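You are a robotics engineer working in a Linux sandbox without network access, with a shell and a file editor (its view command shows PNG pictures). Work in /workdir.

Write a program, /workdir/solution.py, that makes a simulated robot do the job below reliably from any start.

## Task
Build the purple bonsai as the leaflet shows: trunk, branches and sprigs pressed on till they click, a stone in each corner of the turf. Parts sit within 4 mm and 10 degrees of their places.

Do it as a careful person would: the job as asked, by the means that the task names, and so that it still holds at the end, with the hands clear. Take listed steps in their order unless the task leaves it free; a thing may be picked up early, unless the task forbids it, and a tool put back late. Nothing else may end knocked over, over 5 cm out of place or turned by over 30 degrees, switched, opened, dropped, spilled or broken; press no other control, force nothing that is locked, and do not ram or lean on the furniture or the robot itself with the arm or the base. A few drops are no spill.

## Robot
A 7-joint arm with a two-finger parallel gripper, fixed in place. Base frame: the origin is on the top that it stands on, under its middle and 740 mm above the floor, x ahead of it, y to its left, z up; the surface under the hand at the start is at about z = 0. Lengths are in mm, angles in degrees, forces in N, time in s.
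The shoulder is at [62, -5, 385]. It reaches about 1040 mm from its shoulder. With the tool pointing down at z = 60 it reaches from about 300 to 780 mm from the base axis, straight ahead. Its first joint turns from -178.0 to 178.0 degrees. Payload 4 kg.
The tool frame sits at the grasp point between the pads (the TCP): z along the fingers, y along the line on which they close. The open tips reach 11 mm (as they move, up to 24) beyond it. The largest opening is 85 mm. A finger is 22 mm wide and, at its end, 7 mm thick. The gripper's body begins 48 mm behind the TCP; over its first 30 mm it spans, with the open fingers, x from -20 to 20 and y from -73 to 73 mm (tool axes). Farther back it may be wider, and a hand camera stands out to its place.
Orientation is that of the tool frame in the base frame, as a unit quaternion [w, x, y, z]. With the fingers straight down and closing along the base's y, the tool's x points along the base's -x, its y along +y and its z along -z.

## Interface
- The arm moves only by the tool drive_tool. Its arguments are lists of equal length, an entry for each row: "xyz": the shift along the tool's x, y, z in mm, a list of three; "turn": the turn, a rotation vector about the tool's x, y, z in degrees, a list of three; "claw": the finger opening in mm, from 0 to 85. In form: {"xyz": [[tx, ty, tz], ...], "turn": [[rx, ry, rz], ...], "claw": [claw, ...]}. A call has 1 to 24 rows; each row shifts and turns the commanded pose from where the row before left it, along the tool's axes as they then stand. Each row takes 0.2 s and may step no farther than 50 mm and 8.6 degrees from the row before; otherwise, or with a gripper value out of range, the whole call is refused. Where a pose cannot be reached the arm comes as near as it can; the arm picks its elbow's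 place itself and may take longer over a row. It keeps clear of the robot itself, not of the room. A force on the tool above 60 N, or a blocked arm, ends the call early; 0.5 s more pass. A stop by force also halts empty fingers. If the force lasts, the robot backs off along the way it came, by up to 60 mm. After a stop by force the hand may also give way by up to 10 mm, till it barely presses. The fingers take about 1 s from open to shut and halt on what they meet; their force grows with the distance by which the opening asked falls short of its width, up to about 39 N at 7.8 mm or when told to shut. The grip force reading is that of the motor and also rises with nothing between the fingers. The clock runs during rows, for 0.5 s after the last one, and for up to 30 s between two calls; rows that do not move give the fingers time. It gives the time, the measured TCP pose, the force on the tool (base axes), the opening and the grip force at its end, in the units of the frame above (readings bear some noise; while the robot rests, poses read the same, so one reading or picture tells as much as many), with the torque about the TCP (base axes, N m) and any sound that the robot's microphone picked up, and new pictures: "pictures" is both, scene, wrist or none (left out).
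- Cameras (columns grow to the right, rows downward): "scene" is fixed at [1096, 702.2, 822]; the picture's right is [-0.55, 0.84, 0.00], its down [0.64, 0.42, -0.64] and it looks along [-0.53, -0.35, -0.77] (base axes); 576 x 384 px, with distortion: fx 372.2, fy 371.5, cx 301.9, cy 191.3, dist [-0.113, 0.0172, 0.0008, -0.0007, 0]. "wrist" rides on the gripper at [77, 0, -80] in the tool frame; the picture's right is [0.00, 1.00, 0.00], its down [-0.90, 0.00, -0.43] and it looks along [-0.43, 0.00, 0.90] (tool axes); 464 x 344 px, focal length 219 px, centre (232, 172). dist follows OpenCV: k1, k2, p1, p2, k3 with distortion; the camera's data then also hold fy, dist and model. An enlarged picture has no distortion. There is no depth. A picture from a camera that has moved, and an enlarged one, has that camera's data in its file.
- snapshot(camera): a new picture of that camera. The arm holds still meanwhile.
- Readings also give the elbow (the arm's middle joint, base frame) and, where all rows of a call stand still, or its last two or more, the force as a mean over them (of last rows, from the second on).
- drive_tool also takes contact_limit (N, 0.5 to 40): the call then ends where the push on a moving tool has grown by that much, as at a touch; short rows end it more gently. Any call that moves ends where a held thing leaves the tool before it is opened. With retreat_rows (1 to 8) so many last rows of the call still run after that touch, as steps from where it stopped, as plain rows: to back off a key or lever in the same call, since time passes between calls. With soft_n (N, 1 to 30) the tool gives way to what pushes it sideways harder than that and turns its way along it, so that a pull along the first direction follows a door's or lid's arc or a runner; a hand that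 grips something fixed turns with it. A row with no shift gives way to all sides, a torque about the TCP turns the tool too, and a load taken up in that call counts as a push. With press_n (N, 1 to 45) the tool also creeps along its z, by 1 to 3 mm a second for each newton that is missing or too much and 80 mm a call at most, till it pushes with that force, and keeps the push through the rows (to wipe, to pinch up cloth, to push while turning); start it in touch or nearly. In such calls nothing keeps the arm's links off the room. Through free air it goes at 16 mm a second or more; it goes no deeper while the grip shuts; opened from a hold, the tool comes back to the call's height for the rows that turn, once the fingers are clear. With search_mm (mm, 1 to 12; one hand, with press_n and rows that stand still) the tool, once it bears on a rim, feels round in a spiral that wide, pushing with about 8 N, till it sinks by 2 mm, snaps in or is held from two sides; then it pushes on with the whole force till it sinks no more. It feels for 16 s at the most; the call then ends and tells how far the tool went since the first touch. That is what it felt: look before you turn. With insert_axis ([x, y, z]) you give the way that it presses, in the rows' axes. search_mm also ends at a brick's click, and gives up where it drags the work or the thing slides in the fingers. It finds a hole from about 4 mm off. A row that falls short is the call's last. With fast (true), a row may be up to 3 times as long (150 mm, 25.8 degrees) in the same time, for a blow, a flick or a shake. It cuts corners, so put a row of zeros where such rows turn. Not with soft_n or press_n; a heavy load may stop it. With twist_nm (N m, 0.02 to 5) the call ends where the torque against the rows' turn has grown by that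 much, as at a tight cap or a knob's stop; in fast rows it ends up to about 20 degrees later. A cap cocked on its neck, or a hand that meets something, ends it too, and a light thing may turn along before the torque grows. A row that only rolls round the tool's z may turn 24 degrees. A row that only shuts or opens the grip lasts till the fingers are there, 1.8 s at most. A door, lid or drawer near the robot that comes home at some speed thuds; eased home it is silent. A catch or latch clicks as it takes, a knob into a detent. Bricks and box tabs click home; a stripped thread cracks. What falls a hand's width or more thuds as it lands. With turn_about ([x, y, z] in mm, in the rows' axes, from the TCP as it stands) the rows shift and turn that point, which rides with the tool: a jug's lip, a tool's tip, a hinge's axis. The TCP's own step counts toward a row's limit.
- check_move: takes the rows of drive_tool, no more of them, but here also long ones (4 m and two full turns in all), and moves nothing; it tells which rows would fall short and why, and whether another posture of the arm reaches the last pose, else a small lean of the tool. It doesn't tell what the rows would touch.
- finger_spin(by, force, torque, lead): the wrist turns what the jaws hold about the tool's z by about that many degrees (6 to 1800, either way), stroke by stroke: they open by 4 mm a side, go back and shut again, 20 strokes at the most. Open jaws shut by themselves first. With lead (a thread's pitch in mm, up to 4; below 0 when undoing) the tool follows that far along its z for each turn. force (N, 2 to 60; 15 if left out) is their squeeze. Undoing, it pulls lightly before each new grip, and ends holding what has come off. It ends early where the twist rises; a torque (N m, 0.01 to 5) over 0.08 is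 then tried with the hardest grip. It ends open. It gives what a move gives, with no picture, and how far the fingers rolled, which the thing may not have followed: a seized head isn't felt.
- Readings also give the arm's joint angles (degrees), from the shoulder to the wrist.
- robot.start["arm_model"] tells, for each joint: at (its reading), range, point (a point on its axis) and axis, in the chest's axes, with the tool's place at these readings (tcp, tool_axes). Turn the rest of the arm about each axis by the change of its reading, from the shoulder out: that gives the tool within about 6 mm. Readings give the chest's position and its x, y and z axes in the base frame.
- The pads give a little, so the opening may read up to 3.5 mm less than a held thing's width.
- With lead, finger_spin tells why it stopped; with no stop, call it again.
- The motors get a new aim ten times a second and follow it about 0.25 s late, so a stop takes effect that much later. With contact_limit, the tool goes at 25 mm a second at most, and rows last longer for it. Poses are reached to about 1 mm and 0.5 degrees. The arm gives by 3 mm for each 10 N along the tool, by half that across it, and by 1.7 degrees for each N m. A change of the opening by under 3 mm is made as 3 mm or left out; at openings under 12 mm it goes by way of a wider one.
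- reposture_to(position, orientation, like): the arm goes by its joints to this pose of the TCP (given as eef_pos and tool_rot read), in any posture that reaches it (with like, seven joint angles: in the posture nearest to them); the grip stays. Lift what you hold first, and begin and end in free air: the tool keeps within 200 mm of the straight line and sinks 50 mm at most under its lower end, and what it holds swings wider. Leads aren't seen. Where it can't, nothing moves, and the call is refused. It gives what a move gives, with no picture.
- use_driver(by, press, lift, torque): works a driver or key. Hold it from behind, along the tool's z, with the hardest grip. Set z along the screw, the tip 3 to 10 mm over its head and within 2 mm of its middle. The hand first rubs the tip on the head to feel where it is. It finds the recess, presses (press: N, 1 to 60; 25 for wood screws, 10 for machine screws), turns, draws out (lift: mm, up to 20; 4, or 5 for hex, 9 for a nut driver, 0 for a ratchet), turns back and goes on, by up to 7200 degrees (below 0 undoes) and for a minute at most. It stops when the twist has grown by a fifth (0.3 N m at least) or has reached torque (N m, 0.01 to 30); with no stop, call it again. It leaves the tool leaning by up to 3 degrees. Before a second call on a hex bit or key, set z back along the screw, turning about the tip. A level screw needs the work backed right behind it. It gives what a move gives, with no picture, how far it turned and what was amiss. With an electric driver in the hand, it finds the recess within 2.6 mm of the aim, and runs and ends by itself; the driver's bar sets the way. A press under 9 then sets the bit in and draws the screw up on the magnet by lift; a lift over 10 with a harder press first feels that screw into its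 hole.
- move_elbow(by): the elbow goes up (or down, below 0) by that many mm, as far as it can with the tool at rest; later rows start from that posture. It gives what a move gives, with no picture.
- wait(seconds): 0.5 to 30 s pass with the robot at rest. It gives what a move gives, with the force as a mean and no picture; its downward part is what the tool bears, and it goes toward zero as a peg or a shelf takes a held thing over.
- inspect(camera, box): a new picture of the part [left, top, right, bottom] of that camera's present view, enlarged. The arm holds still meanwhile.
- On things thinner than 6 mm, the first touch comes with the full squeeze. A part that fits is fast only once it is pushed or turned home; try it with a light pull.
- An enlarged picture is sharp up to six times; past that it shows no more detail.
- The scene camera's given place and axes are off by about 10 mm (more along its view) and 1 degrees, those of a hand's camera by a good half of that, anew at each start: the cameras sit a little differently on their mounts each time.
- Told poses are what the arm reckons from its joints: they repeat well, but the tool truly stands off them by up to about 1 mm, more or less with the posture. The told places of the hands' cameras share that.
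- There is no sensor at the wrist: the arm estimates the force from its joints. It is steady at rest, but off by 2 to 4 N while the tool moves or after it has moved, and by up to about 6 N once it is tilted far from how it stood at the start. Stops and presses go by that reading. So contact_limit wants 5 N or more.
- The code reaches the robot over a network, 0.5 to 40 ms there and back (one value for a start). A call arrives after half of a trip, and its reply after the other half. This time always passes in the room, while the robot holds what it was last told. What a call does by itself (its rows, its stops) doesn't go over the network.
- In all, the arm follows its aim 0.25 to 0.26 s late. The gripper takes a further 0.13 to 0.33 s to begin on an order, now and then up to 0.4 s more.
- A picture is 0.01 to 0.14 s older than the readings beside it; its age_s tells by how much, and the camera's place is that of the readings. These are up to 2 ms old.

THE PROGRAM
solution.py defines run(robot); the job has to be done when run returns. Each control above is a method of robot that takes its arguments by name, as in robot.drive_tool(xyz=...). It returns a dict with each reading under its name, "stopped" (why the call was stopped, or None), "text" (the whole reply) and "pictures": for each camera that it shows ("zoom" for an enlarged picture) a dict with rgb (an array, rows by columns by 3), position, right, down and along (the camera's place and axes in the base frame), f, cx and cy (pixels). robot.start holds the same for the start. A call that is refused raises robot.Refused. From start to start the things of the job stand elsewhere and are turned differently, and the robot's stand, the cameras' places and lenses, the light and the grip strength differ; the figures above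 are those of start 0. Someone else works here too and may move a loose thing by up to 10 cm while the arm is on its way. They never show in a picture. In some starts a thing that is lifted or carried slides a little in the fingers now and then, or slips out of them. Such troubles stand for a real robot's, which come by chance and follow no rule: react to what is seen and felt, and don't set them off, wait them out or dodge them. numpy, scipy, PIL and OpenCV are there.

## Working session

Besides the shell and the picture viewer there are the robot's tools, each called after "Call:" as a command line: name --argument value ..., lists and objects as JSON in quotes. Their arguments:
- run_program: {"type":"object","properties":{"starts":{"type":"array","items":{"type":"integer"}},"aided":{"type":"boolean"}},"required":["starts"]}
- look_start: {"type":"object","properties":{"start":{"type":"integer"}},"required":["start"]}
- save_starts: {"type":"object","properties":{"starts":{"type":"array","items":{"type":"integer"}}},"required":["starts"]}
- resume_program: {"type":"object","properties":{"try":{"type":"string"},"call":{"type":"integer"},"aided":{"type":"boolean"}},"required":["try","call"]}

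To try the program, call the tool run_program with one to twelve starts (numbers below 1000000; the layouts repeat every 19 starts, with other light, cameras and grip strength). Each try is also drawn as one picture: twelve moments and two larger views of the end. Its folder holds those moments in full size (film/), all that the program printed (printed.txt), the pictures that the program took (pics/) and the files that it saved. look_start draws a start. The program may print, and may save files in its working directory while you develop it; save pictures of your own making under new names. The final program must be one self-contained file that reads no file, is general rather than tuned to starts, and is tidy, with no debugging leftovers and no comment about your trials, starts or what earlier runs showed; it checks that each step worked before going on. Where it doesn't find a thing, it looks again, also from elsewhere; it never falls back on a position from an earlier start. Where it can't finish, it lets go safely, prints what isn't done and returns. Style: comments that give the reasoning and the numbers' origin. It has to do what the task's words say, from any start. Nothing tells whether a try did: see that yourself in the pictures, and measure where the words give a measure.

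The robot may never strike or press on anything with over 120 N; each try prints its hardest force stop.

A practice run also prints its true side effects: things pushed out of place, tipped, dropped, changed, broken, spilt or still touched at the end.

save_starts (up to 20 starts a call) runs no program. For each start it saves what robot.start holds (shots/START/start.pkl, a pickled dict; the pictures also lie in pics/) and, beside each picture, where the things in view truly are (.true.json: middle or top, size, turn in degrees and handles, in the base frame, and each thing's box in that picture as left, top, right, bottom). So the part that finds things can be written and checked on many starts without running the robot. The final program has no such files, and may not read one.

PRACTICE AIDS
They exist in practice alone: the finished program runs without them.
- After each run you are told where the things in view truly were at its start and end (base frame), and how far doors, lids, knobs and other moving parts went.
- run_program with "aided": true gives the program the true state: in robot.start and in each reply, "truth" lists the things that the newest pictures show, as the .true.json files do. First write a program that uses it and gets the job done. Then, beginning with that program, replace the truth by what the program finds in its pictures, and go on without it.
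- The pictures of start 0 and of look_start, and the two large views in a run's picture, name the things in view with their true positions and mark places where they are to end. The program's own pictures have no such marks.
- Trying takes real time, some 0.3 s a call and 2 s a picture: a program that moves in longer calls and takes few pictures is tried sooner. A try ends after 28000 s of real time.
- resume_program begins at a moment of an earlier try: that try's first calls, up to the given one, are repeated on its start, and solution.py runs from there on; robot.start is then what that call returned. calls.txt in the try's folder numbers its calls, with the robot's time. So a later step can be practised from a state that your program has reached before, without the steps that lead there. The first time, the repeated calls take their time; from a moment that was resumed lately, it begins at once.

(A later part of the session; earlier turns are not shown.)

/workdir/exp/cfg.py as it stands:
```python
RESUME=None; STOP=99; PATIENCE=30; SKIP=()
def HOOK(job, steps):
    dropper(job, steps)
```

```bash
cd /workdir; wc -l src/*; cat build.sh prep.py
```

```text
   106 src/00_head.py
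    25 src/05_dev.py
    93 src/10_kin.py
   399 src/20_vision.py
    68 src/30_hand.py
    52 src/39_limbs.py
   276 src/40_parts.py
   218 src/50_plan.py
   164 src/60_arm.py
   105 src/70_find.py
   307 src/72_find_parts.py
   315 src/80_bench.py
   378 src/85_hold.py
   353 src/90_job.py
  2859 total
#!/bin/bash
# ./build.sh [extra files]: all of src/ (plus extras) -> solution.py ; FINAL=1 strips the DEV lines
cd /workdir; cat src/*.py "$@" > solution.py
if [ -n "$FINAL" ]; then sed -i '/# DEV$/d' solution.py; fi
python3 -m py_compile solution.py && wc -l solution.py
#!/usr/bin/env python3
# prep.py [run state [stop]] : builds solution.py (optionally to resume) and tells the call number
import sys,glob,pickle,os
a=sys.argv[1:]; main=os.environ.get('MAIN','')
path=None; stop=int(a[2]) if len(a)>2 else 99
if a and a[0]!='-':
    R=glob.glob(f'/workdir/runs/{a[0]}*')[0]; path=f'{R}/{a[1]}.pkl'; t=pickle.load(open(path,'rb'))['t']
    calls=[l.split() for l in open(R+'/calls.txt') if l[0].isdigit()]
    n=max(int(c[0]) for c in calls if float(c[1])<=t+0.45); print(os.path.basename(R),'call',n,'t',t,calls[n-1:n+1])
open('/workdir/exp/cfg.py','w').write(f'RESUME={path!r}; STOP={stop}; PATIENCE={os.environ.get("PAT",3)}; SKIP={os.environ.get("SKIP","()")}\ndef HOOK(job, steps):\n    '+os.environ.get('HOOK','pass')+'\n')
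os.system('cd /workdir && ./build.sh exp/cfg.py exp/state.py '+main)
```

```bash
cd /workdir; cat src/85_hold.py
```

```text
# ---------------------------------------------------------------- taking, holding and laying down

EASE = 5  # how much wider than a part the fingers open to leave it


class Step:
    """One part's place on the planter or on its mate, and how far the peg or pin there goes into it."""

    def __init__(self, name, kind, place, depth=0.0, mate=None):
        self.name, self.kind, self.place, self.depth, self.mate = name, kind, place, depth, mate
        self.measured = None  # where the part is seen to sit: the pegs leave it about 3 degrees of play
        self.fast = kind is STONE  # whether it needs no more pressing
        # The ways to leave it there: a sprig is round, and the rim may keep the fingers from setting a stone quite down.
        # A stone is a little lopsided, and turns back by about 2 degrees as it settles.
        self.ways = level_poses([0, 0, 0], 5 if kind is SPRIG else 360)
        if kind is STONE:
            self.ways = pose(np.outer(np.arange(9), UP), rot(2 * UP))

    @property
    def seat(self):
        """The part's pose in the planter's frame. Each degree of the trunk's turn would put the outermost pin 2.4 mm
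        off (140 mm from the trunk's peg, 100 from its branch's), so the branches use their own play to turn back."""
        if self.measured is not None:
            return self.measured
        if self.mate is None:
            return self.place
        back = np.clip(-1.4 * azimuth_of(self.mate.seat[:3, 0]), -2, 2) if self.mate.kind is TRUNK else 0
        return self.mate.seat @ self.place @ pose(axes=rot(back * UP))


def leaflet_steps():
    """In the leaflet's order. Within one of its pictures the lower pins come first, while the hand has room there."""
    trunk = Step("trunk", TRUNK, TRUNK_SEAT, 17.4)
    branches = {colour: Step(BRANCHES[colour].name, BRANCHES[colour], pose(top, rot(azimuth * UP)), PEG_LENGTH, trunk)
                for colour, (top, azimuth) in STUBS.items()}
    steps = [*(Step(f"stone {k + 1}", STONE, place) for k, place in enumerate(STONE_PLACES)), trunk, *branches.values()]
    for mates in ((trunk, branches["blue"]), [branches["red"]], [branches["yellow"]]):
        sprigs = [Step(f"sprig {k + 1} on the {mate.name}", SPRIG, pose(pin), PIN_LENGTH, mate)
                  for mate in mates for k, pin in enumerate(mate.kind.pins)]
        steps += sorted(sprigs, key=lambda step: step.seat[2, 3])
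    return steps


class Handler(Bench):
    def rate(self, poses, grips, obstacles, spare, **options):
        """Costs and postures (poses x grips) of the hand at a part that stands at one of these poses."""
        tools = np.reshape(poses, (-1, 1, 4, 4)) @ grips["tool"]
        widths = np.broadcast_to(grips["width"], tools.shape[:2])
        cost, q = rate_grips(self.kin, obstacles, tools.reshape(-1, 4, 4), widths.ravel(), spare, self.arm.joints, **options)
        return cost.reshape(tools.shape[:2]), q.reshape(*tools.shape[:2], 7)

    def blindness(self, tools, q, seat, obstacles):
        """What it costs that the cameras cannot watch a sprig go on: the tree may hide the pin from the hand camera,
        the robot may hide it from the scene camera, or both may look the same way."""
        pin, scene = apply(seat, 6 * UP), self.arm.scene.pose[:3, 3]
        sights = unit(apply(shifted(tools, 20 * UP), self.arm.mount[:3, 3]) - pin)
        hidden = short_of(obstacles.ball_gap(pin + sights[:, None] * np.arange(20, 110, 8)[:, None], 0), 6)
        beam = Obstacles(obstacles.blocks[:1], chain_balls([(*pin, 0), (*scene, 0)], 10))
        blocked = short_of(np.minimum(beam.hand_gap(tools, 42), beam.arm_gap(self.kin, q)), 12)
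        return 3 * np.minimum(hidden, 1) + 2 * np.minimum(blocked + short_of(angle_between(sights, scene - pin), 70), 1)

    def seat_costs(self, step, without):
        """For each firm grip, the cost of putting the part in its place with it."""
        grips, stone, obstacles = step.kind.grips, step.kind is STONE, self.obstacles(without)
        seat = self.planter.pose @ step.seat @ (step.ways[-1] if stone else np.eye(4))
        options = dict(least=-1.5, upward=True) if step.kind is SPRIG else {}  # at need, the hand may graze leaves
        (cost,), (q,) = self.rate(seat, grips, obstacles, EASE, **options)
        if step.kind is SPRIG:  # grips that differ only by a turn about the stem serve alike
            cost += 0.5 * self.blindness(seat @ grips["tool"], q, seat, obstacles)
            family = np.unique(grips["tool"][:, 2].round(2) + 0.0, axis=0, return_inverse=True)[1].ravel()
            cost = np.array([cost[family == k].min() for k in range(family.max() + 1)])[family]
        return cost + grips["cost"]

    def way_out(self, part):
        """The direction in which to lift a part: straight up, unless something overhangs it."""
        ways, obstacles = np.vstack([UP, *(heading(np.arange(0, 360, 45.0), e) for e in (60, 35))]), self.obstacles(part)
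        room = np.min([obstacles.load_gap(shifted(part.pose, far * ways), part.kind.balls) for far in (12, 25, LIFT)], 0)
        return UP if part.on_peg else ways[np.argmin(short_of(room, 4) - ways[:, 2])]

    def pick_costs(self, part, grips):
        """Grips like those that have failed on the part cost more."""
        cost, q = self.rate(part.pose, grips, self.obstacles(part), part.kind.spare,
                            least=0 if part.kind is STONE else 1.2, way=self.way_out(part))
        cost[0] += part.on_peg * np.maximum(off_axis(grips["tool"]) - 10, 0) / 4  # pinched far from its socket, it tends to jam
        for tool in part.tried:
            cost[0] += 4 * (norm(grips["tool"][:, :3, 3] - tool[:3, 3]) < 12) * (angle_between(grips["tool"][:, :3, 1], tool[:3, 1]) < 20)
        return cost[0], q[0]

    def spread_out(self, kind, rests, obstacles, count, propped=False):
        """These ways for a part to lie, turned every way on the places of the bare table that have the most room
        round them and are in easy reach, and what each costs for being near the table's edge. A branch may also be
        propped up all round the boards."""
        places = apply(self.table, block(np.arange(-540, 541, 20), np.arange(100, 500, 20), [0]))
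        room = cKDTree(obstacles.balls[obstacles.balls[:, 2] < 250, :2]).query(places[:, :2])[0]
        merit = np.minimum(room, 130) - 0.3 * np.maximum(np.abs(norm(places[:, :2] - self.kin.shoulder[:2]) - 560) - 120, 0)
        merit -= 60 * short_of(self.to_edge(places), 180)
        merit[obstacles.block_gap((places + 12 * UP)[:, None]) < 10] = -np.inf
        spots = np.array(distinct(pose(places[np.argsort(-merit)]), count, 55, 0))
        rests = (level_poses(spots[:, :3, 3], 30)[:, None] @ rests).reshape(-1, 4, 4)
        if kind in BRANCHES.values() and propped:
            for board in self.boards:
                edge = loop_balls(rounded(*(board.kind.core[-1, :2] - 18), 1, 0), 0, 45)[:, :3]
                rests = np.vstack([rests, board.pose @ level_poses(edge, 30) @ kind.propped])
            rests = rests[self.to_edge(rests[:, :3, 3]) > 70]
        rests = rests[obstacles.load_gap(shifted(rests, 9 * UP), kind.balls) > 6]
        return rests, 5 * short_of(self.to_edge(apply(rests, kind.middle)), 180)

    def locate(self, part):
        """Looks at a part from two sides, or more if its outline is not clear, and farther round if it is not there."""
        DEV["tag"] = "locate"  # DEV
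        kind, views, new = part.kind, [], None
        for elevations in ((88, 70, 55, 42), (88, 70, 55, 42), (55, 42, 30), (70, 55, 42)):
            self.vantage(part.middle, 230, views, elevations, steep=kind is STONE and not views)
            views.append(self.arm.look(part.middle, kind.reach + 55))
            if len(views) > 1:
                found = [p for p in self.take_stock(views, part.middle, kind.reach + 40, {SPRIG, STONE, kind}) if p.kind is kind]
                new = min(found, key=lambda p: norm(p.middle - part.middle), default=None) or self.confirm(part, views)
                if new is not None:
                    fit([new], new.views, (5, 3, 2, 1.2, 0.8, 0.6))
                    log("located match %.2f" % new.match, new.seen); note_truth(new)  # DEV
                    if new.match > 0.45 and new.seen > 15:
                        break
                elif len(views) > 2:
                    break
        self.loose = [other for other in self.loose if other is not part or other is new]
        if new is None:
            self.search(part.middle, kind.reach + 115)
            raise Trouble(f"the {kind.name} is not where it was")
        new.tried = part.tried if norm(new.middle - part.middle) < 6 else []
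        new.failures = part.failures
        return new

    def confirm(self, part, views):
        """The finders expect things to lie on something level. One that sits askew on the tree is only fitted anew."""
        part.views = self.screened(views, pot=False)
        fit([part], part.views, (6, 4, 3, 2, 1.2, 0.8))
        if part.match > 0.4 and part.seen > 15 or part.kind is SPRIG and presence(part, part.views) > 0.5:
            self.loose += [] if part in self.loose else [part]
            return part

    def search(self, middle, radius):
        DEV["tag"] = "search"  # DEV
        self.take_stock(self.look_round(middle, 350, radius + 15, 3), middle, radius, KIT)

    def plan_detour(self, part, seat_cost):
        """The ways to take a part and lay it down so that it can be taken better: grips, costs, postures,
        and the rests with their onward costs."""
        kind, obstacles = part.kind, self.obstacles(part)
        # A sprig is round, so once it is held it counts as pinched along its y.
        finals = some_best(np.where((kind is not SPRIG) | (np.abs(kind.grips["tool"][:, 1, 1]) > 0.99), seat_cost, np.inf), 80)
        grips = {key: np.concatenate([kind.grips[key], column]) for key, column in loose_grips(self.kin, obstacles, part).items()}
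        cost, q = self.pick_costs(part, grips)
        cost += grips["cost"]
        picks = some_best(cost, 60)
        if not len(picks) or not len(finals):
            raise Trouble(f"the {kind.name} is out of reach")
        grips, cost, q = subset(grips, picks), cost[picks], q[picks]
        held = dict(grips, tool=pose(axes=axis_turns(UP, (kind is SPRIG) * (90 - azimuth_of(grips["tool"][:, :3, 1])))) @ grips["tool"])
        for spots in (6, 35):
            rests, risk = self.spread_out(kind, kind.rests, obstacles, spots, part.failures < 4)
            total = self.rate(rests, held, obstacles, EASE)[0] + cost
            useful = some_best(total.min(1) + risk, 300)
            rests, total = rests[useful], total[useful]
            lying = pose(rests[:, :3, 3], frame_zy(rests[:, :3, 2], np.cross(UP, rests[:, :3, 2]))) if kind is SPRIG else rests
            onward = (self.rate(lying, subset(kind.grips, finals), obstacles, kind.spare)[0] + seat_cost[finals]).min(1)
            # A poor rest may still lead to a better one, the more likely the nearer it is.
            onward = np.minimum(onward, 20 + norm(rests[:, :3, 3] - self.kin.shoulder) / 100) + risk[useful]
            total = (total + onward[:, None]).min(0, initial=np.inf)
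            if total.min() < 16:
                break
        DEV["held"] = held  # DEV
        return grips, total, q, rests, onward

    def choose(self, step):
        """The loose part that is easiest to bring to this step's place, and what each grip costs there."""
        kind = step.kind
        parts = [part for part in self.loose if part.kind is kind]
        if not parts:
            self.stock_in_doubt = True
            raise Trouble(f"no {kind.name} is to be found")
        parts = [part for part in parts if part.middle[2] > TURF and part.failures < 3][:1] or parts  # those are in the way
        seat_cost = self.seat_costs(step, parts[0] if len(parts) == 1 else None)
        costs = [self.pick_costs(part, kind.grips)[0] for part in parts]
        ranks = [min((cost + seat_cost).min(), cost.min() + 20, 35) + 4 * part.failures ** 2 for cost, part in zip(costs, parts)]
        log("ranks", np.array(ranks))  # DEV
        return parts[np.argmin(ranks)], seat_cost

    def fetch(self, step):
        """Takes a part for this step, if need be by way of laying it down otherwise. Returns when it is held ready."""
        kind = step.kind
        for _ in range(4):
            part, seat_cost = self.choose(step)
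            part = self.locate(part)
            part.failures += 1  # this counts against it for as long as it is not in its place
            cost, q = self.pick_costs(part, kind.grips)
            log("pick", np.isfinite(cost).sum(), "seat", np.isfinite(seat_cost).sum(), "both", np.isfinite(cost + seat_cost).sum(), "best %.1f" % (cost + seat_cost).min())  # DEV
            direct = cost + seat_cost
            if direct.min() > 9:
                grips, detour, detour_q, rests, onward = self.plan_detour(part, seat_cost)
                log("detour %.1f" % detour.min(initial=99), len(detour), len(rests))  # DEV
                if detour.min(initial=np.inf) + 3 < direct.min():
                    self.pick(part, grips, detour, detour_q, rough=kind is SPRIG)  # its crown may hide its stem
                    self.lay_down(rests, onward)
                    continue
            return self.pick(part, kind.grips, direct, q)
        raise Trouble(f"the {kind.name} does not come to lie in a useful way")

    def grasp(self, part, grips, cost, q):
        """Shuts the fingers on a loose part with the cheapest grip that the arm can get to."""
        arm, kind = self.arm, part.kind
        arm.grip(grips["width"][np.argmin(cost)] + kind.spare)
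        k = self.travel(q, way_back(part.pose @ grips["tool"]), cost, self.obstacles())
        if k is None:
            raise Trouble(f"the {kind.name} is out of reach")
        grip, width = grips["tool"][k], grips["width"][k]
        arm.grip(width + kind.spare)
        part.tried = part.tried + [grip]
        log("grip", k, "cost %.1f" % cost[k], "width", width, "z in part", grip[:3, 2], "at", grip[:3, 3], "z", (part.pose @ grip)[:3, 2])  # DEV
        DEV["tag"] = "before"  # DEV
        view = self.screened([arm.look(part.middle, kind.reach + 12)], pot=part.middle[2] < TURF)
        before = part.pose  # DEV
        if presence(part, view) < 0.3:
            raise Trouble(f"the {kind.name} has been moved")
        fit([part], part.views + view, (5, 3, 2, 1.2, 0.8, 0.6))
        log("sharpened %.1f %.1f" % gap(before, part.pose), "match %.2f" % part.match, part.seen); note_truth(part)  # DEV
        at = part.pose @ grip
        at = shifted(at, max(2.0 - apply(at, hand_corners(width))[:, 2].min(), 0) * UP)
        arm.glide(at @ pose([0, 0, -38]), 15)
        if not arm.line(at, 5, contact_limit=7) or gap(arm.tool, at)[0] < 2.5:
            arm.grip(0)
            arm.rest()
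            # The pads read up to 3.5 mm under a part's width, limbs are knotty, a crown gives and a stone may turn.
            if max(width - (14 if kind in (SPRIG, STONE) else 7), 3) < arm.opening < width + 7:
                self.loose.remove(part)
                self.held = Part(kind, inv(arm.tool) @ part.pose, hold_play(kind))
                self.held.held, self.held.width, self.held.failures = True, width, part.failures
                return
        arm.grip(width + kind.spare)
        arm.line(way_back(arm.aim), 12)
        raise Trouble(f"the fingers did not get round the {kind.name}")

    def width_held(self):
        """In steps of 3 mm, so that the few shapes of the hand can be kept. A crown springs back from the squeeze by
        nearly a third, to 42 mm or more."""
        opening = self.arm.opening
        if self.held.kind is SPRIG and opening > 20:
            opening = max(opening, min(1.25 * opening, 48), self.held.width, 42)
        return 3 * np.ceil(opening / 3)

    def draw_off(self, part):
        """Rocked about its socket as it rises, a branch does not jam on its square peg. If it does, the board's 6 N
        hang on the hand; else the force reading ends within 2 N of half its former offset."""
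        arm = self.arm
        at, offset = arm.aim, arm.force[2]
        for heights in np.arange(0, 16, 0.4).reshape(2, -1):
            arm.drive([nudged(at, np.r_[h * UP, 2.5 * heading(110 * h)], apply(part.pose, [0, 0, 6])) for h in heights])
        arm.line(shifted(at, 20 * UP), 3)
        log("drawn off %.1f" % (arm.force[2] - offset / 2))  # DEV
        if arm.force[2] - offset / 2 < -4:
            raise Trouble(f"the {part.kind.name} takes the board along")

    def pick(self, part, grips, cost, q, rough=False):
        arm = self.arm
        self.grasp(part, grips, cost, q)
        at = arm.aim
        try:
            if part.on_peg and part.kind is not SPRIG:
                self.draw_off(part)
            if arm.line(shifted(at, LIFT * self.way_out(part)), 5, contact_limit=25) and self.holding():
                raise Trouble(f"the {part.kind.name} does not come free")
            self.measure_held(rough)
        except Trouble:
            if self.holding():  # what is badly held is not carried about
                arm.line(at, 3, contact_limit=8)
                self.let_go()
                self.loose.append(part)
            raise

    def holding(self):
        """Fingers that are told to shut end at 0 if nothing is between them."""
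        self.arm.rest()
        return self.held is not None and self.arm.opening > 2.5

    def measure_held(self, rough=False):
        """Finds out how the part sits in the fingers now. If a rough idea will do, it need not be seen."""
        arm, held = self.arm, self.held
        if not self.holding():
            raise Trouble(f"the {held.kind.name} has slipped out of the fingers")
        DEV["tag"] = "held"  # DEV
        view = arm.look(apply(arm.tool, held.middle), held.kind.reach + 12)
        before = held.pose  # DEV
        found = find_in_hand(held, view, arm.opening)
        held.width = self.width_held()
        log("in hand", (held.pose - before)[:3, 3], rotvec(held.pose[:3, :3] @ before[:3, :3].T), "match %.2f" % held.match, held.seen); note_truth(held, arm.tool)  # DEV
        if not found and not rough:
            raise Trouble(f"the {held.kind.name} is not to be made out in the fingers")

    def bring(self, goals, extra=0.0, on_pin=False):
        """Carries the held part over the best of these goals, and returns its number."""
        held, obstacles = self.held, self.obstacles()
        tools = goals.reshape(-1, 4, 4) @ inv(held.pose)
        cost, q = rate_grips(self.kin, obstacles, tools, np.full(len(tools), held.width), EASE, self.arm.joints, -2, upward=on_pin)
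        cost += extra + (self.blindness(tools, q, goals[0], obstacles) if on_pin else 0)
        len(cost) and log("bring", np.sort(cost)[:4], np.argmin(cost), on_pin and self.blindness(tools, q, goals[0], obstacles)[np.argmin(cost)])  # DEV
        k = self.travel(q, shifted(tools, LIFT * UP), cost, obstacles)
        if k is None:
            raise NoWay(f"no way to carry the {held.kind.name} there")
        return k

    def let_go(self, upward=False):
        """Opens, backs off and shuts again, to feel whether the part has stayed behind."""
        arm, held = self.arm, self.held
        arm.grip(max(arm.opening, held.width - 3 * (held.kind is not SPRIG)) + EASE)
        arm.line(way_back(arm.aim, upward), 10)
        arm.grip(0)
        if self.holding():
            held.width += 6
            raise Trouble(f"the {held.kind.name} has stayed in the fingers")
        self.held = None
        arm.grip(30)

    def bring_to_rest(self, rests, onward):
        """Carries the held part over one of these poses, or else over another in which it lies still. Failing that,
        it is to be set down as it hangs in the fingers. Returns the pose."""
        kind = self.held.kind
        hanging = pose(axes=self.arm.tool[:3, :3] @ self.held.pose[:3, :3])
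        balls = placed_balls(hanging, kind.balls)
        hanging = shifted(hanging, -np.r_[apply(hanging, kind.middle)[:2], np.min(balls[:, 2] - balls[:, 3])])
        for spots in (6, 35):
            (steady, risk), (askew, more) = (self.spread_out(kind, some, self.obstacles(), spots) for some in (kind.rests, hanging[None]))
            goals = np.array([*rests, *steady, *askew])
            with suppress(NoWay):
                return goals[self.bring(goals, np.r_[onward, 40 + risk, 46 + more])]
        raise Trouble(f"no room to lay the {kind.name} down")

    def lay_down(self, rests=(), onward=()):
        arm, held = self.arm, self.held
        rest = self.bring_to_rest(rests, onward)
        at = rest @ inv(held.pose)
        for _ in range(3):  # the force reading jumps as the arm sets off, and may stop it in mid air
            if not arm.line(shifted(at, -2 * UP), 3, contact_limit=6) or (arm.tool - at)[2, 3] < 3 or not self.holding():
                break
        if not self.holding():
            raise Trouble(f"the {held.kind.name} has slipped out of the fingers")
        log("laid down at", (arm.tool - at)[:3, 3], rest[:3, 3], rest[:3, 2], "tilt %.0f" % angle_between(rest[:3, 2], UP))  # DEV
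        part = Part(held.kind, arm.tool @ held.pose)
        part.failures = held.failures
        self.let_go()
        self.loose.append(part)

    def recover(self):
        """After a mishap: lays down what is still held, or looks for what has dropped."""
        if self.holding():
            self.arm.line(shifted(self.arm.tool, 25 * UP), 4, contact_limit=15)  # it may still be on a peg
            self.lay_down()
        elif self.held is not None:
            fallen, self.held = apply(self.arm.tool, self.held.middle), None
            self.stock_in_doubt = False  # the slip is what has stopped the arm
            self.arm.grip(30)
            self.search(fallen * [1, 1, 0] + 25 * UP, 200)


def off_axis(tools):
    """How far from the socket's axis grips (in the part's frame) pinch it."""
    return norm(apply(tools, [0, 0, 15])[..., :2])


def subset(grips, rows):
    return {key: column[rows] for key, column in grips.items()}


def some_best(cost, count):
    """Indices of finite costs: the best, and an even spread of the rest for variety."""
    order = np.argsort(cost)[:np.isfinite(cost).sum()]
    rest = order[count // 2:]
    return np.r_[order[:count // 2], rest[::max(2 * len(rest) // count, 1)]].astype(int)
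```

```bash
cd /workdir; cat src/90_job.py
```

```text
# ---------------------------------------------------------------- building

FAULTS = (Trouble, ValueError, IndexError)  # the latter two come from fits that find nothing to go by
PATIENCE = 30  # how many mishaps are put right before the job is given up


class Guess:
    """The odds of where a held part's home truly is, from where the cameras put it. They err most along the hand
    camera's line of sight. Touches narrow it down: a peg slides in from 1 mm off, from 2.5 mm off it still gets
    2.2 mm deep into the socket's mouth, and from 7.5 mm off a pin misses a stem altogether."""

    AXIS = np.arange(-11, 11.1, 0.5)
    HOMES = block(AXIS, AXIS, AXIS).reshape(-1, len(AXIS), 3)  # places x heights

    def __init__(self, depth, sight, along, across):
        self.flat = depth + 0.8  # the height over home at which the part's flat end is felt to bear on the peg
        spread = along ** 2 * np.outer(sight, sight) + np.diag([across, across, 1.2]) ** 2
        self.odds = (1 + np.sum(self.HOMES @ np.linalg.inv(spread) * self.HOMES, -1) / 6) ** -4.5

    def best(self):
        """The place that is most worth trying."""
        off = cdist(self.HOMES[:, 0], self.HOMES[:, 0])
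        k = np.argmax((np.exp(-off ** 2) + 0.1 * (off < 2.5) - 0.3 * (off > 7.5)) @ self.odds.sum(1))
        return np.average(self.HOMES[k], 0, self.odds[off[k] < 1.5].sum(0))

    def stuck_at(self, place):
        off = norm(self.HOMES[..., :2] - place[:2])
        height = self.HOMES[..., 2] + self.flat - 2.2 * np.exp(-(off / 2.6) ** 8)
        self.odds *= (np.exp(-0.5 * ((place[2] - height) / 0.5) ** 2) * (off < 8.3) + 0.03) * (1 - 0.85 * np.exp(-off ** 4))

    def missed_at(self, place):
        self.odds *= (norm(self.HOMES[..., :2] - place[:2]) > 6.8) + 0.01


class Job(Handler):
    mishaps = 0

    def line_up(self, step, place):
        """Brings the held part 8 mm over its peg and measures both: the hand camera sees finely across its line of
        sight, the scene camera makes up for the rest. Returns the tool pose at which the part is home,
        and a guess at its error."""
        arm, held, height = self.arm, self.held, step.depth + 8
        arm.glide(shifted(self.planter.pose @ place @ inv(held.pose), height * UP), 8)
        DEV["tag"] = "lineup"  # DEV
        radius = {SPRIG: 30, STONE: 70}.get(step.kind, 60)
        views = [arm.look(apply(self.planter.pose @ place, [0, 0, height]), radius, camera) for camera in ("wrist", "scene")]
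        before = held.pose  # DEV
        save("lineup%d" % views[0].number, dict(held=held.pose, pivot=held.pivot, planter=self.planter.pose, place=place, step=step.name, built=[(s.name, s.measured) for s in self.built], opening=arm.opening, truth=DEV.get("truth")))  # DEV
        target, doubt = self.measure_mates(place, views, radius)
        log("line up: held", (held.pose - before)[:3, 3], rotvec(held.pose[:3, :3] @ before[:3, :3].T), "match %.2f" % held.match, held.seen_in, "target", ((target.pose - self.planter.pose) @ place)[:3, 3], "match %.2f" % target.match, target.seen_in, "doubt", doubt, "pic", views[0].number); note_truth(held, arm.tool)  # DEV
        sight = unit(arm.tool[:3, :3] @ (held.pose - arm.mount)[:3, 3])
        return (target.pose if target.match > 0.3 else self.planter.pose) @ place @ inv(held.pose), Guess(step.depth, sight, *doubt)

    def measure_mates(self, place, views, radius):
        """Fits the held part and the tree: first as a whole, then only round the place, as each joint has some play.
        Returns the tree, and how far the two may be off along and across the hand camera's line of sight."""
        held, (wrist, scene) = self.held, views
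        target = self.assembly((2, 2, 0.7, 0.2, 0.2, 0.7), place[:3, 3])

        def register(play, focus, reaches):
            """Lays the scene camera's picture on the tree as the hand camera has it. Returns whether they agree."""
            view, tree = scene.behind([held]), Body(target.shape, target.pose, pivot=target.pivot)
            view.play, tree.focus = play * SCENE_PLAY, focus
            fit([tree], [view], reaches)
            scene.pose, scene.play = view.fitted, SCENE_PLAY / 2
            log("   registered %.2f" % tree.match, tree.seen); DEV.setdefault("reg", []).append((tree.match, tree.seen))  # DEV
            return tree.match > 0.3 or tree.seen < 100

        fit_across([target], wrist.behind([held]), (5, 3, 2, 1.2))
        self.planter_in_doubt = not register(2, np.inf, (6, 4, 2.5, 1.5, 1))
        target.play, target.focus, held.play = 0.6 * target.play, radius, hold_play(held.kind)
        if held.kind is not SPRIG:
            fit([held, target], views, (6, 5, 4, 3, 2, 1.2, 0.8, 0.6))
            return target, (3, 1.5)
        fit_across([held, target], wrist, (6, 5, 4, 3, 2, 1.2, 0.8, 0.6))
        register(1, 40, (3, 2, 1.2, 0.8, 0.6))
        shift = None if self.planter_in_doubt else find_stem(scene, held, wrist.pose[:3, 3])
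        if shift is not None:
            target.pose = shifted(target.pose, -shift)
        return target, (3.5 if shift is None else 1.5, 0.6 if target.match > 0.3 and min(*held.seen_in, *target.seen_in) > 18 else 1.5)

    def touch_down(self, step, at):
        """Lowers the held part till it meets something, and sees whether a light push takes it on. Returns the tool's
        pose at the touch."""
        arm = self.arm
        arm.aim = arm.tool
        arm.glide(shifted(at, (step.depth + 3.5) * UP), 3)
        heights = np.r_[step.depth + np.arange(2, -4, -1), np.arange(step.depth - 5, -6, -2)]
        arm.drive([shifted(at, height * UP) for height in heights], contact_limit=6)
        touch = arm.tool
        log("touch at", (arm.tool - at)[:3, 3])  # DEV
        for force in (7, 11):  # it may only have met the socket's chamfer; while it sinks, it is on its way
            if (arm.tool - at)[2, 3] > step.depth / 3 and arm.opening > 2.5 and (force == 7 or (touch - arm.tool)[2, 3] > 1.2):
                arm.push(force)
                log("pushed to", (arm.tool - at)[:3, 3])  # DEV
        return touch

    def enter(self, step, home, guess, wary):
        """Gets the held part onto its peg and, if the grip allows, presses it home. Returns whether it may be let go.
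        While it bears on the peg's end, it is lifted and tried a little aside: rubbing would drag the planter or tip
        the part. A sprig that is all the way down and stands a full push with no click is on the twig beside its pin."""
        arm, clicks, sprig = self.arm, self.arm.clicks, step.kind is SPRIG
        for _ in range(10):
            aside = guess.best()
            log("aimed", aside)  # DEV
            at = shifted(home, aside)
            touch = self.touch_down(step, at)
            if arm.clicks == clicks and not self.holding():
                raise Trouble(f"the {step.kind.name} has slipped out of the fingers")
            height, slid = (arm.tool - at)[2, 3], False
            on = arm.clicks > clicks or -4 < height < 0.55 * step.depth and (not sprig or norm(aside[:2]) < 2 or self.sits(step))
            if on and (sprig or off_axis(inv(self.held.pose)) < 16.5):  # as by the trunk's stem; from farther out a press would tilt it
                slid = arm.press((9, 13, 17, 22, 28), clicks, min(arm.tool[2, 3] - 3.5, at[2, 3] - 2.5))
            step.fast = arm.clicks > clicks
            if step.fast or on and (not sprig or slid or height > 1.5):
                return step.fast or not (sprig and wary) and self.sits(step)
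            (guess.stuck_at if height > 0.55 * step.depth else guess.missed_at)((touch - home)[:3, 3])
            arm.line(shifted(arm.aim, max(step.depth + 5 - height, 5) * UP), 4)
        return False

    def sits(self, step):
        """Whether the held part, which has not clicked, is on its peg. The hand sinks just as far if a branch tips in
        the fingers, or if a sprig slides down beside its pin and leaves the green bare."""
        DEV["tag"] = "sits"  # DEV
        arm, held, seat = self.arm, self.held, self.planter.pose @ step.seat
        if step.kind is SPRIG:
            pin = apply(seat, np.outer((5, 7, 9), UP))
            shown = [arm.look(pin[1], 30, camera).probe("green", pin, 2.5).mean() for camera in ("wrist", "scene")]
            log("pin shows", shown)  # DEV
            return max(shown) < 0.2
        found = find_in_hand(held, arm.look(apply(arm.tool, held.middle), held.kind.reach + 12), arm.opening)
        log("sits", found, "%.1f %.1f" % gap(arm.tool @ held.pose, seat))  # DEV
        return not found or np.all(np.less(gap(arm.tool @ held.pose, seat), (step.depth - 3, 12)))

    def approach(self, step, costs):
        """Carries the held part over its place, and returns which of the step's ways it is to be left in."""
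        self.watch_planter()
        for _ in range(2):  # a part that has slid in the fingers on the way wants another pose of the hand
            before = self.held.pose
            way = self.bring(self.planter.pose @ step.seat @ step.ways, costs, step.kind is SPRIG)
            self.measure_held(rough=step.kind is SPRIG)  # it was seen after the pick, and touch can make up for a little
            if np.all(np.less(gap(before, self.held.pose), (4, 6))):
                break
        return step.ways[way]

    def put(self, step):
        """Leaves the held part in its place. If a sprig will not go on, the hand comes from another side, where the
        cameras err otherwise."""
        arm, costs = self.arm, 2 * step.ways[:, 2, 3]
        for tries in range(3):
            way = self.approach(step, costs)
            home, guess = self.line_up(step, step.seat @ way)
            if step.kind is STONE:
                arm.aim = arm.tool
                arm.line(shifted(home, -0.8 * UP), 2, contact_limit=10)  # let go in the air, it spins
                log("stone left at", (arm.tool - home)[:3, 3], way[2, 3])  # DEV
                break
            if self.enter(step, home, guess, wary=tries == 0):
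                break
            arm.line(shifted(arm.aim, (home[2, 3] + LIFT - arm.aim[2, 3]) * UP), 4)
            self.measure_held(rough=step.kind is SPRIG)
            costs = costs + 5 * short_of(angle_between(step.ways[:, :3, 0], way[:3, 0]), 60)
        else:
            raise Trouble(f"the {step.name} does not go on")
        self.let_go(upward=step.kind is SPRIG)
        self.built.append(step)

    def slipped_over(self, step):
        """Whether the fingers have lost a part over its peg. The arm goes on for a quarter of a second after that."""
        if self.held is None or step.kind is STONE or self.holding():
            return False
        off = (self.arm.tool @ self.held.pose - self.planter.pose @ step.seat)[:3, 3]
        return norm(off[:2]) < 35 and off[2] < 2 * LIFT

    def claim(self, step):
        """Checks whether a part has dropped into its place. If so, a click that no other part accounts for was its own."""
        self.built.append(step)
        self.check(step)
        step.fast = self.arm.clicks > sum(other.fast for other in self.built if other.kind is not STONE)

    def restock(self, step):
        """Finds all the parts anew. The one for this step may turn out to be on its peg already."""
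        self.survey()
        for part in self.loose:
            if part.kind is step.kind and part.kind is not STONE and part.is_at(Part(step.kind, self.planter.pose @ step.seat)):
                self.loose.remove(part)
                return self.claim(step)

    def press_from_above(self, step):
        """The pads slide on a smooth part from about 20 N on. Fingertips that stand on it need no friction."""
        arm, presses, clicks = self.arm, step.kind.presses, self.arm.clicks
        width, obstacles = presses["width"][0], self.obstacles()
        opening = width + 8 * (width > 0)
        tools = shifted(self.planter.pose @ step.seat @ presses["tool"], 5 * UP)
        cost, q = rate_grips(self.kin, obstacles, tools, np.full(len(tools), opening), 0, arm.joints, 0)
        cost += presses["cost"]
        log("presses", np.sort(cost)[:4], np.argmin(cost))  # DEV
        arm.grip(opening)
        k = self.travel(q, way_back(tools), cost, obstacles)
        if k is None:
            raise Trouble(f"the {step.name} cannot be reached from above")
        arm.glide(tools[k] @ pose([0, 0, -15]), 12)
        arm.line(tools[k], 3, contact_limit=10)
        if width:  # shut any sooner or any farther, the fingers would ride up on a limb and tilt it
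            arm.grip(width + 3)
            arm.push(8)
            arm.grip(width - 1 if width > 12 else 0)
        arm.press((8, 14, 20, 27, 35, 45), clicks, arm.tool[2, 3] - 12)
        step.fast = arm.clicks > clicks
        arm.grip(opening)
        arm.line(way_back(arm.aim), 18)

    def check(self, step, limits=(3, 5)):
        """Measures a part against the planter: a stone to see that it is in its place, a trunk or a branch because
        its turn matters for the parts that go on it. What is not there counts as loose again. Of the 4 mm and
        10 degrees that are allowed, the limits keep some for the error of measuring."""
        DEV["tag"] = "after"  # DEV
        kind, views = step.kind, []
        middle = apply(self.planter.pose @ step.seat, kind.middle)
        play = (3, 3, 0.3, 0.5, 0.5, 8) if kind is STONE else (0.6, 0.6, 0.6, 0.7, 0.7, 2) if step.fast else (1, 1, 4, 2, 2, 2)
        for count in range(4):
            self.vantage(middle, 250, views, (88, 70, 55) if kind is not SPRIG else (55, 42, 30), steep=kind is STONE and not views)
            views.append(self.arm.look(middle, kind.reach + 55))
            if count:
                part = Part(kind, self.planter.pose @ step.seat, play)
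                self.built.remove(step)
                part.pivot, base = np.zeros(3), self.assembly((2, 2, 0.3, 0.05, 0.05, 1))
                part.views = self.screened(views, pot=False)
                self.built.append(step)
                fit([part, base], views, (6, 4, 3, 2, 1.2, 0.8, 0.6))
                seen = inv(base.pose) @ part.pose
                log("check", (seen - step.seat)[:3, 3], rotvec(seen[:3, :3] @ step.seat[:3, :3].T), "match %.2f %.2f" % (part.match, base.match), "presence %.2f" % presence(part, part.views), "base", (base.pose - self.planter.pose)[:3, 3]); note_truth(part)  # DEV
                if base.match < 0.3:
                    self.follow_planter(views)
                elif part.match > 0.4:
                    break
        if not step.fast:  # till it is pressed, it may stand some way up its peg
            seen = shifted(seen, -np.clip((seen - step.seat)[2, 3], 0, step.depth / 2) * UP)
        placed = np.all(np.less(gap(seen, step.seat), limits if kind is STONE else (3.2, 6.5)))
        shown = presence(part, part.views)
        if placed and part.match > 0.2 and shown > (0 if part.match > 0.35 else 0.4):
            if step.fast and kind in BLACK_KINDS:
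                step.measured = seen
                if base.match > 0.45:
                    self.planter.pose = base.pose
                    self.tune_scene()
        elif kind is STONE or not step.fast or kind is SPRIG and shown < -0.2:
            self.built.remove(step)
            step.fast = kind is STONE
            self.loose.append(Part(kind, part.pose))
            raise Trouble(f"the {step.name} is not in its place")

    def review(self):
        """Looks over the whole tree: a falling part may have moved a stone, or the hand may have brushed a sprig off."""
        DEV["tag"] = "review"  # DEV
        views = self.look_round(apply(self.planter.pose, [0, 0, 200]), 330, 170, 3, (55, 42, 30))
        self.follow_planter(views)
        for step, part in list(zip(self.built, self.tree())):
            if step.kind is SPRIG:  # DEV
                log("review", step.name, "%.2f" % presence(part, views))  # DEV
            if step.kind is STONE or step.kind is SPRIG and presence(part, views) < 0.3:
                self.attempt(self.check, step, (3.8, 8.5), tries=1)

    def fit_on(self, step):
        """Does what is left to do of a step."""
        if step not in self.built and (self.stock_in_doubt or any(self.count(kind) < self.counted[kind] for kind in KIT)):
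            self.restock(step)
        if step not in self.built:
            self.fetch(step)
            dump(self, "held%d" % len(self.built))  # DEV
            try:
                self.put(step)
            except Trouble:
                if not self.slipped_over(step):
                    raise
                self.let_go(upward=step.kind is SPRIG)
                self.claim(step)
        if not step.fast:
            dump(self, "set%d" % len(self.built))  # DEV
            self.press_from_above(step)
        if step.kind is not SPRIG or not step.fast:
            self.check(step)
        if not step.fast:
            raise Trouble(f"the {step.name} does not click")

    def attempt(self, action, *arguments, tries=6):
        """Tries an action till it works, putting right what goes wrong in between."""
        for _ in range(tries):
            try:
                self.recover()
                return action(*arguments)
            except FAULTS as trouble:
                log("TROUBLE", trouble); isinstance(trouble, Trouble) or log(traceback.format_exc())  # DEV
                self.surveyed and dump(self, "trouble%d" % self.mishaps)  # DEV
                self.stock_in_doubt |= isinstance(trouble, Blocked)  # something is not where it is thought to be
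                self.mishaps += 1
                if self.mishaps >= PATIENCE:
                    raise

    def left(self, steps):
        return [step for step in steps if not (step in self.built and step.fast)]

    def build(self, steps):
        """A step that will not work is tried again in the next round, when the table is clearer."""
        if RESUME: self.attempt = lambda *a, f=self.attempt, **k: delattr(self, "attempt")  # DEV
        self.attempt(lambda: self.survey(self.calibrate()), tries=3)
        if not self.counted:
            raise Trouble("the parts are not to be found")
        dump(self, "bench")  # DEV
        for _ in range(3):
            for step in self.left(steps):
                if steps.index(step) > STOP: return  # DEV
                if steps.index(step) in SKIP: continue  # DEV
                if step.mate is None or not self.left([step.mate]):
                    log("=====", step.name)  # DEV
                    self.attempt(self.fit_on, step)
                    dump(self, "done%d" % steps.index(step))  # DEV
            self.attempt(self.review, tries=2)
            if SKIP: return  # DEV
            if not self.left(steps):
                return

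    def leave(self):
        """Empties the hand and takes it well away from the tree."""
        try:
            if self.holding():
                self.lay_down()
            self.held = None
            self.vantage(apply(self.planter.pose, [0, 0, 150]), 400)
        except FAULTS:
            if self.holding():  # set it down right here
                self.arm.line(shifted(self.arm.aim, -self.arm.aim[2, 3] * UP), contact_limit=5)
                self.let_go()


def run(robot):
    DEV["robot"] = robot; DEV["start"] = robot.start  # DEV
    if RESUME: robot = Resumed(robot)  # DEV
    steps, job = leaflet_steps(), Job(robot)
    if RESUME: job = load(robot.real, RESUME, steps)  # DEV
    HOOK(job, steps)  # DEV
    try:
        job.build(steps)
    except FAULTS as trouble:
        print("Stopped:", trouble)
    except Exception as e: print(repr(e)); log(traceback.format_exc())  # DEV
    save("views", DEV["views"])  # DEV
    if job.surveyed:
        with suppress(*FAULTS):
            job.leave()
    left = [step.name for step in job.left(steps)]
    print(len(left), "left,", job.mishaps, "mishaps"); return  # DEV
    print("Not done: " + ", ".join(left) if left else "The bonsai is built.")
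```

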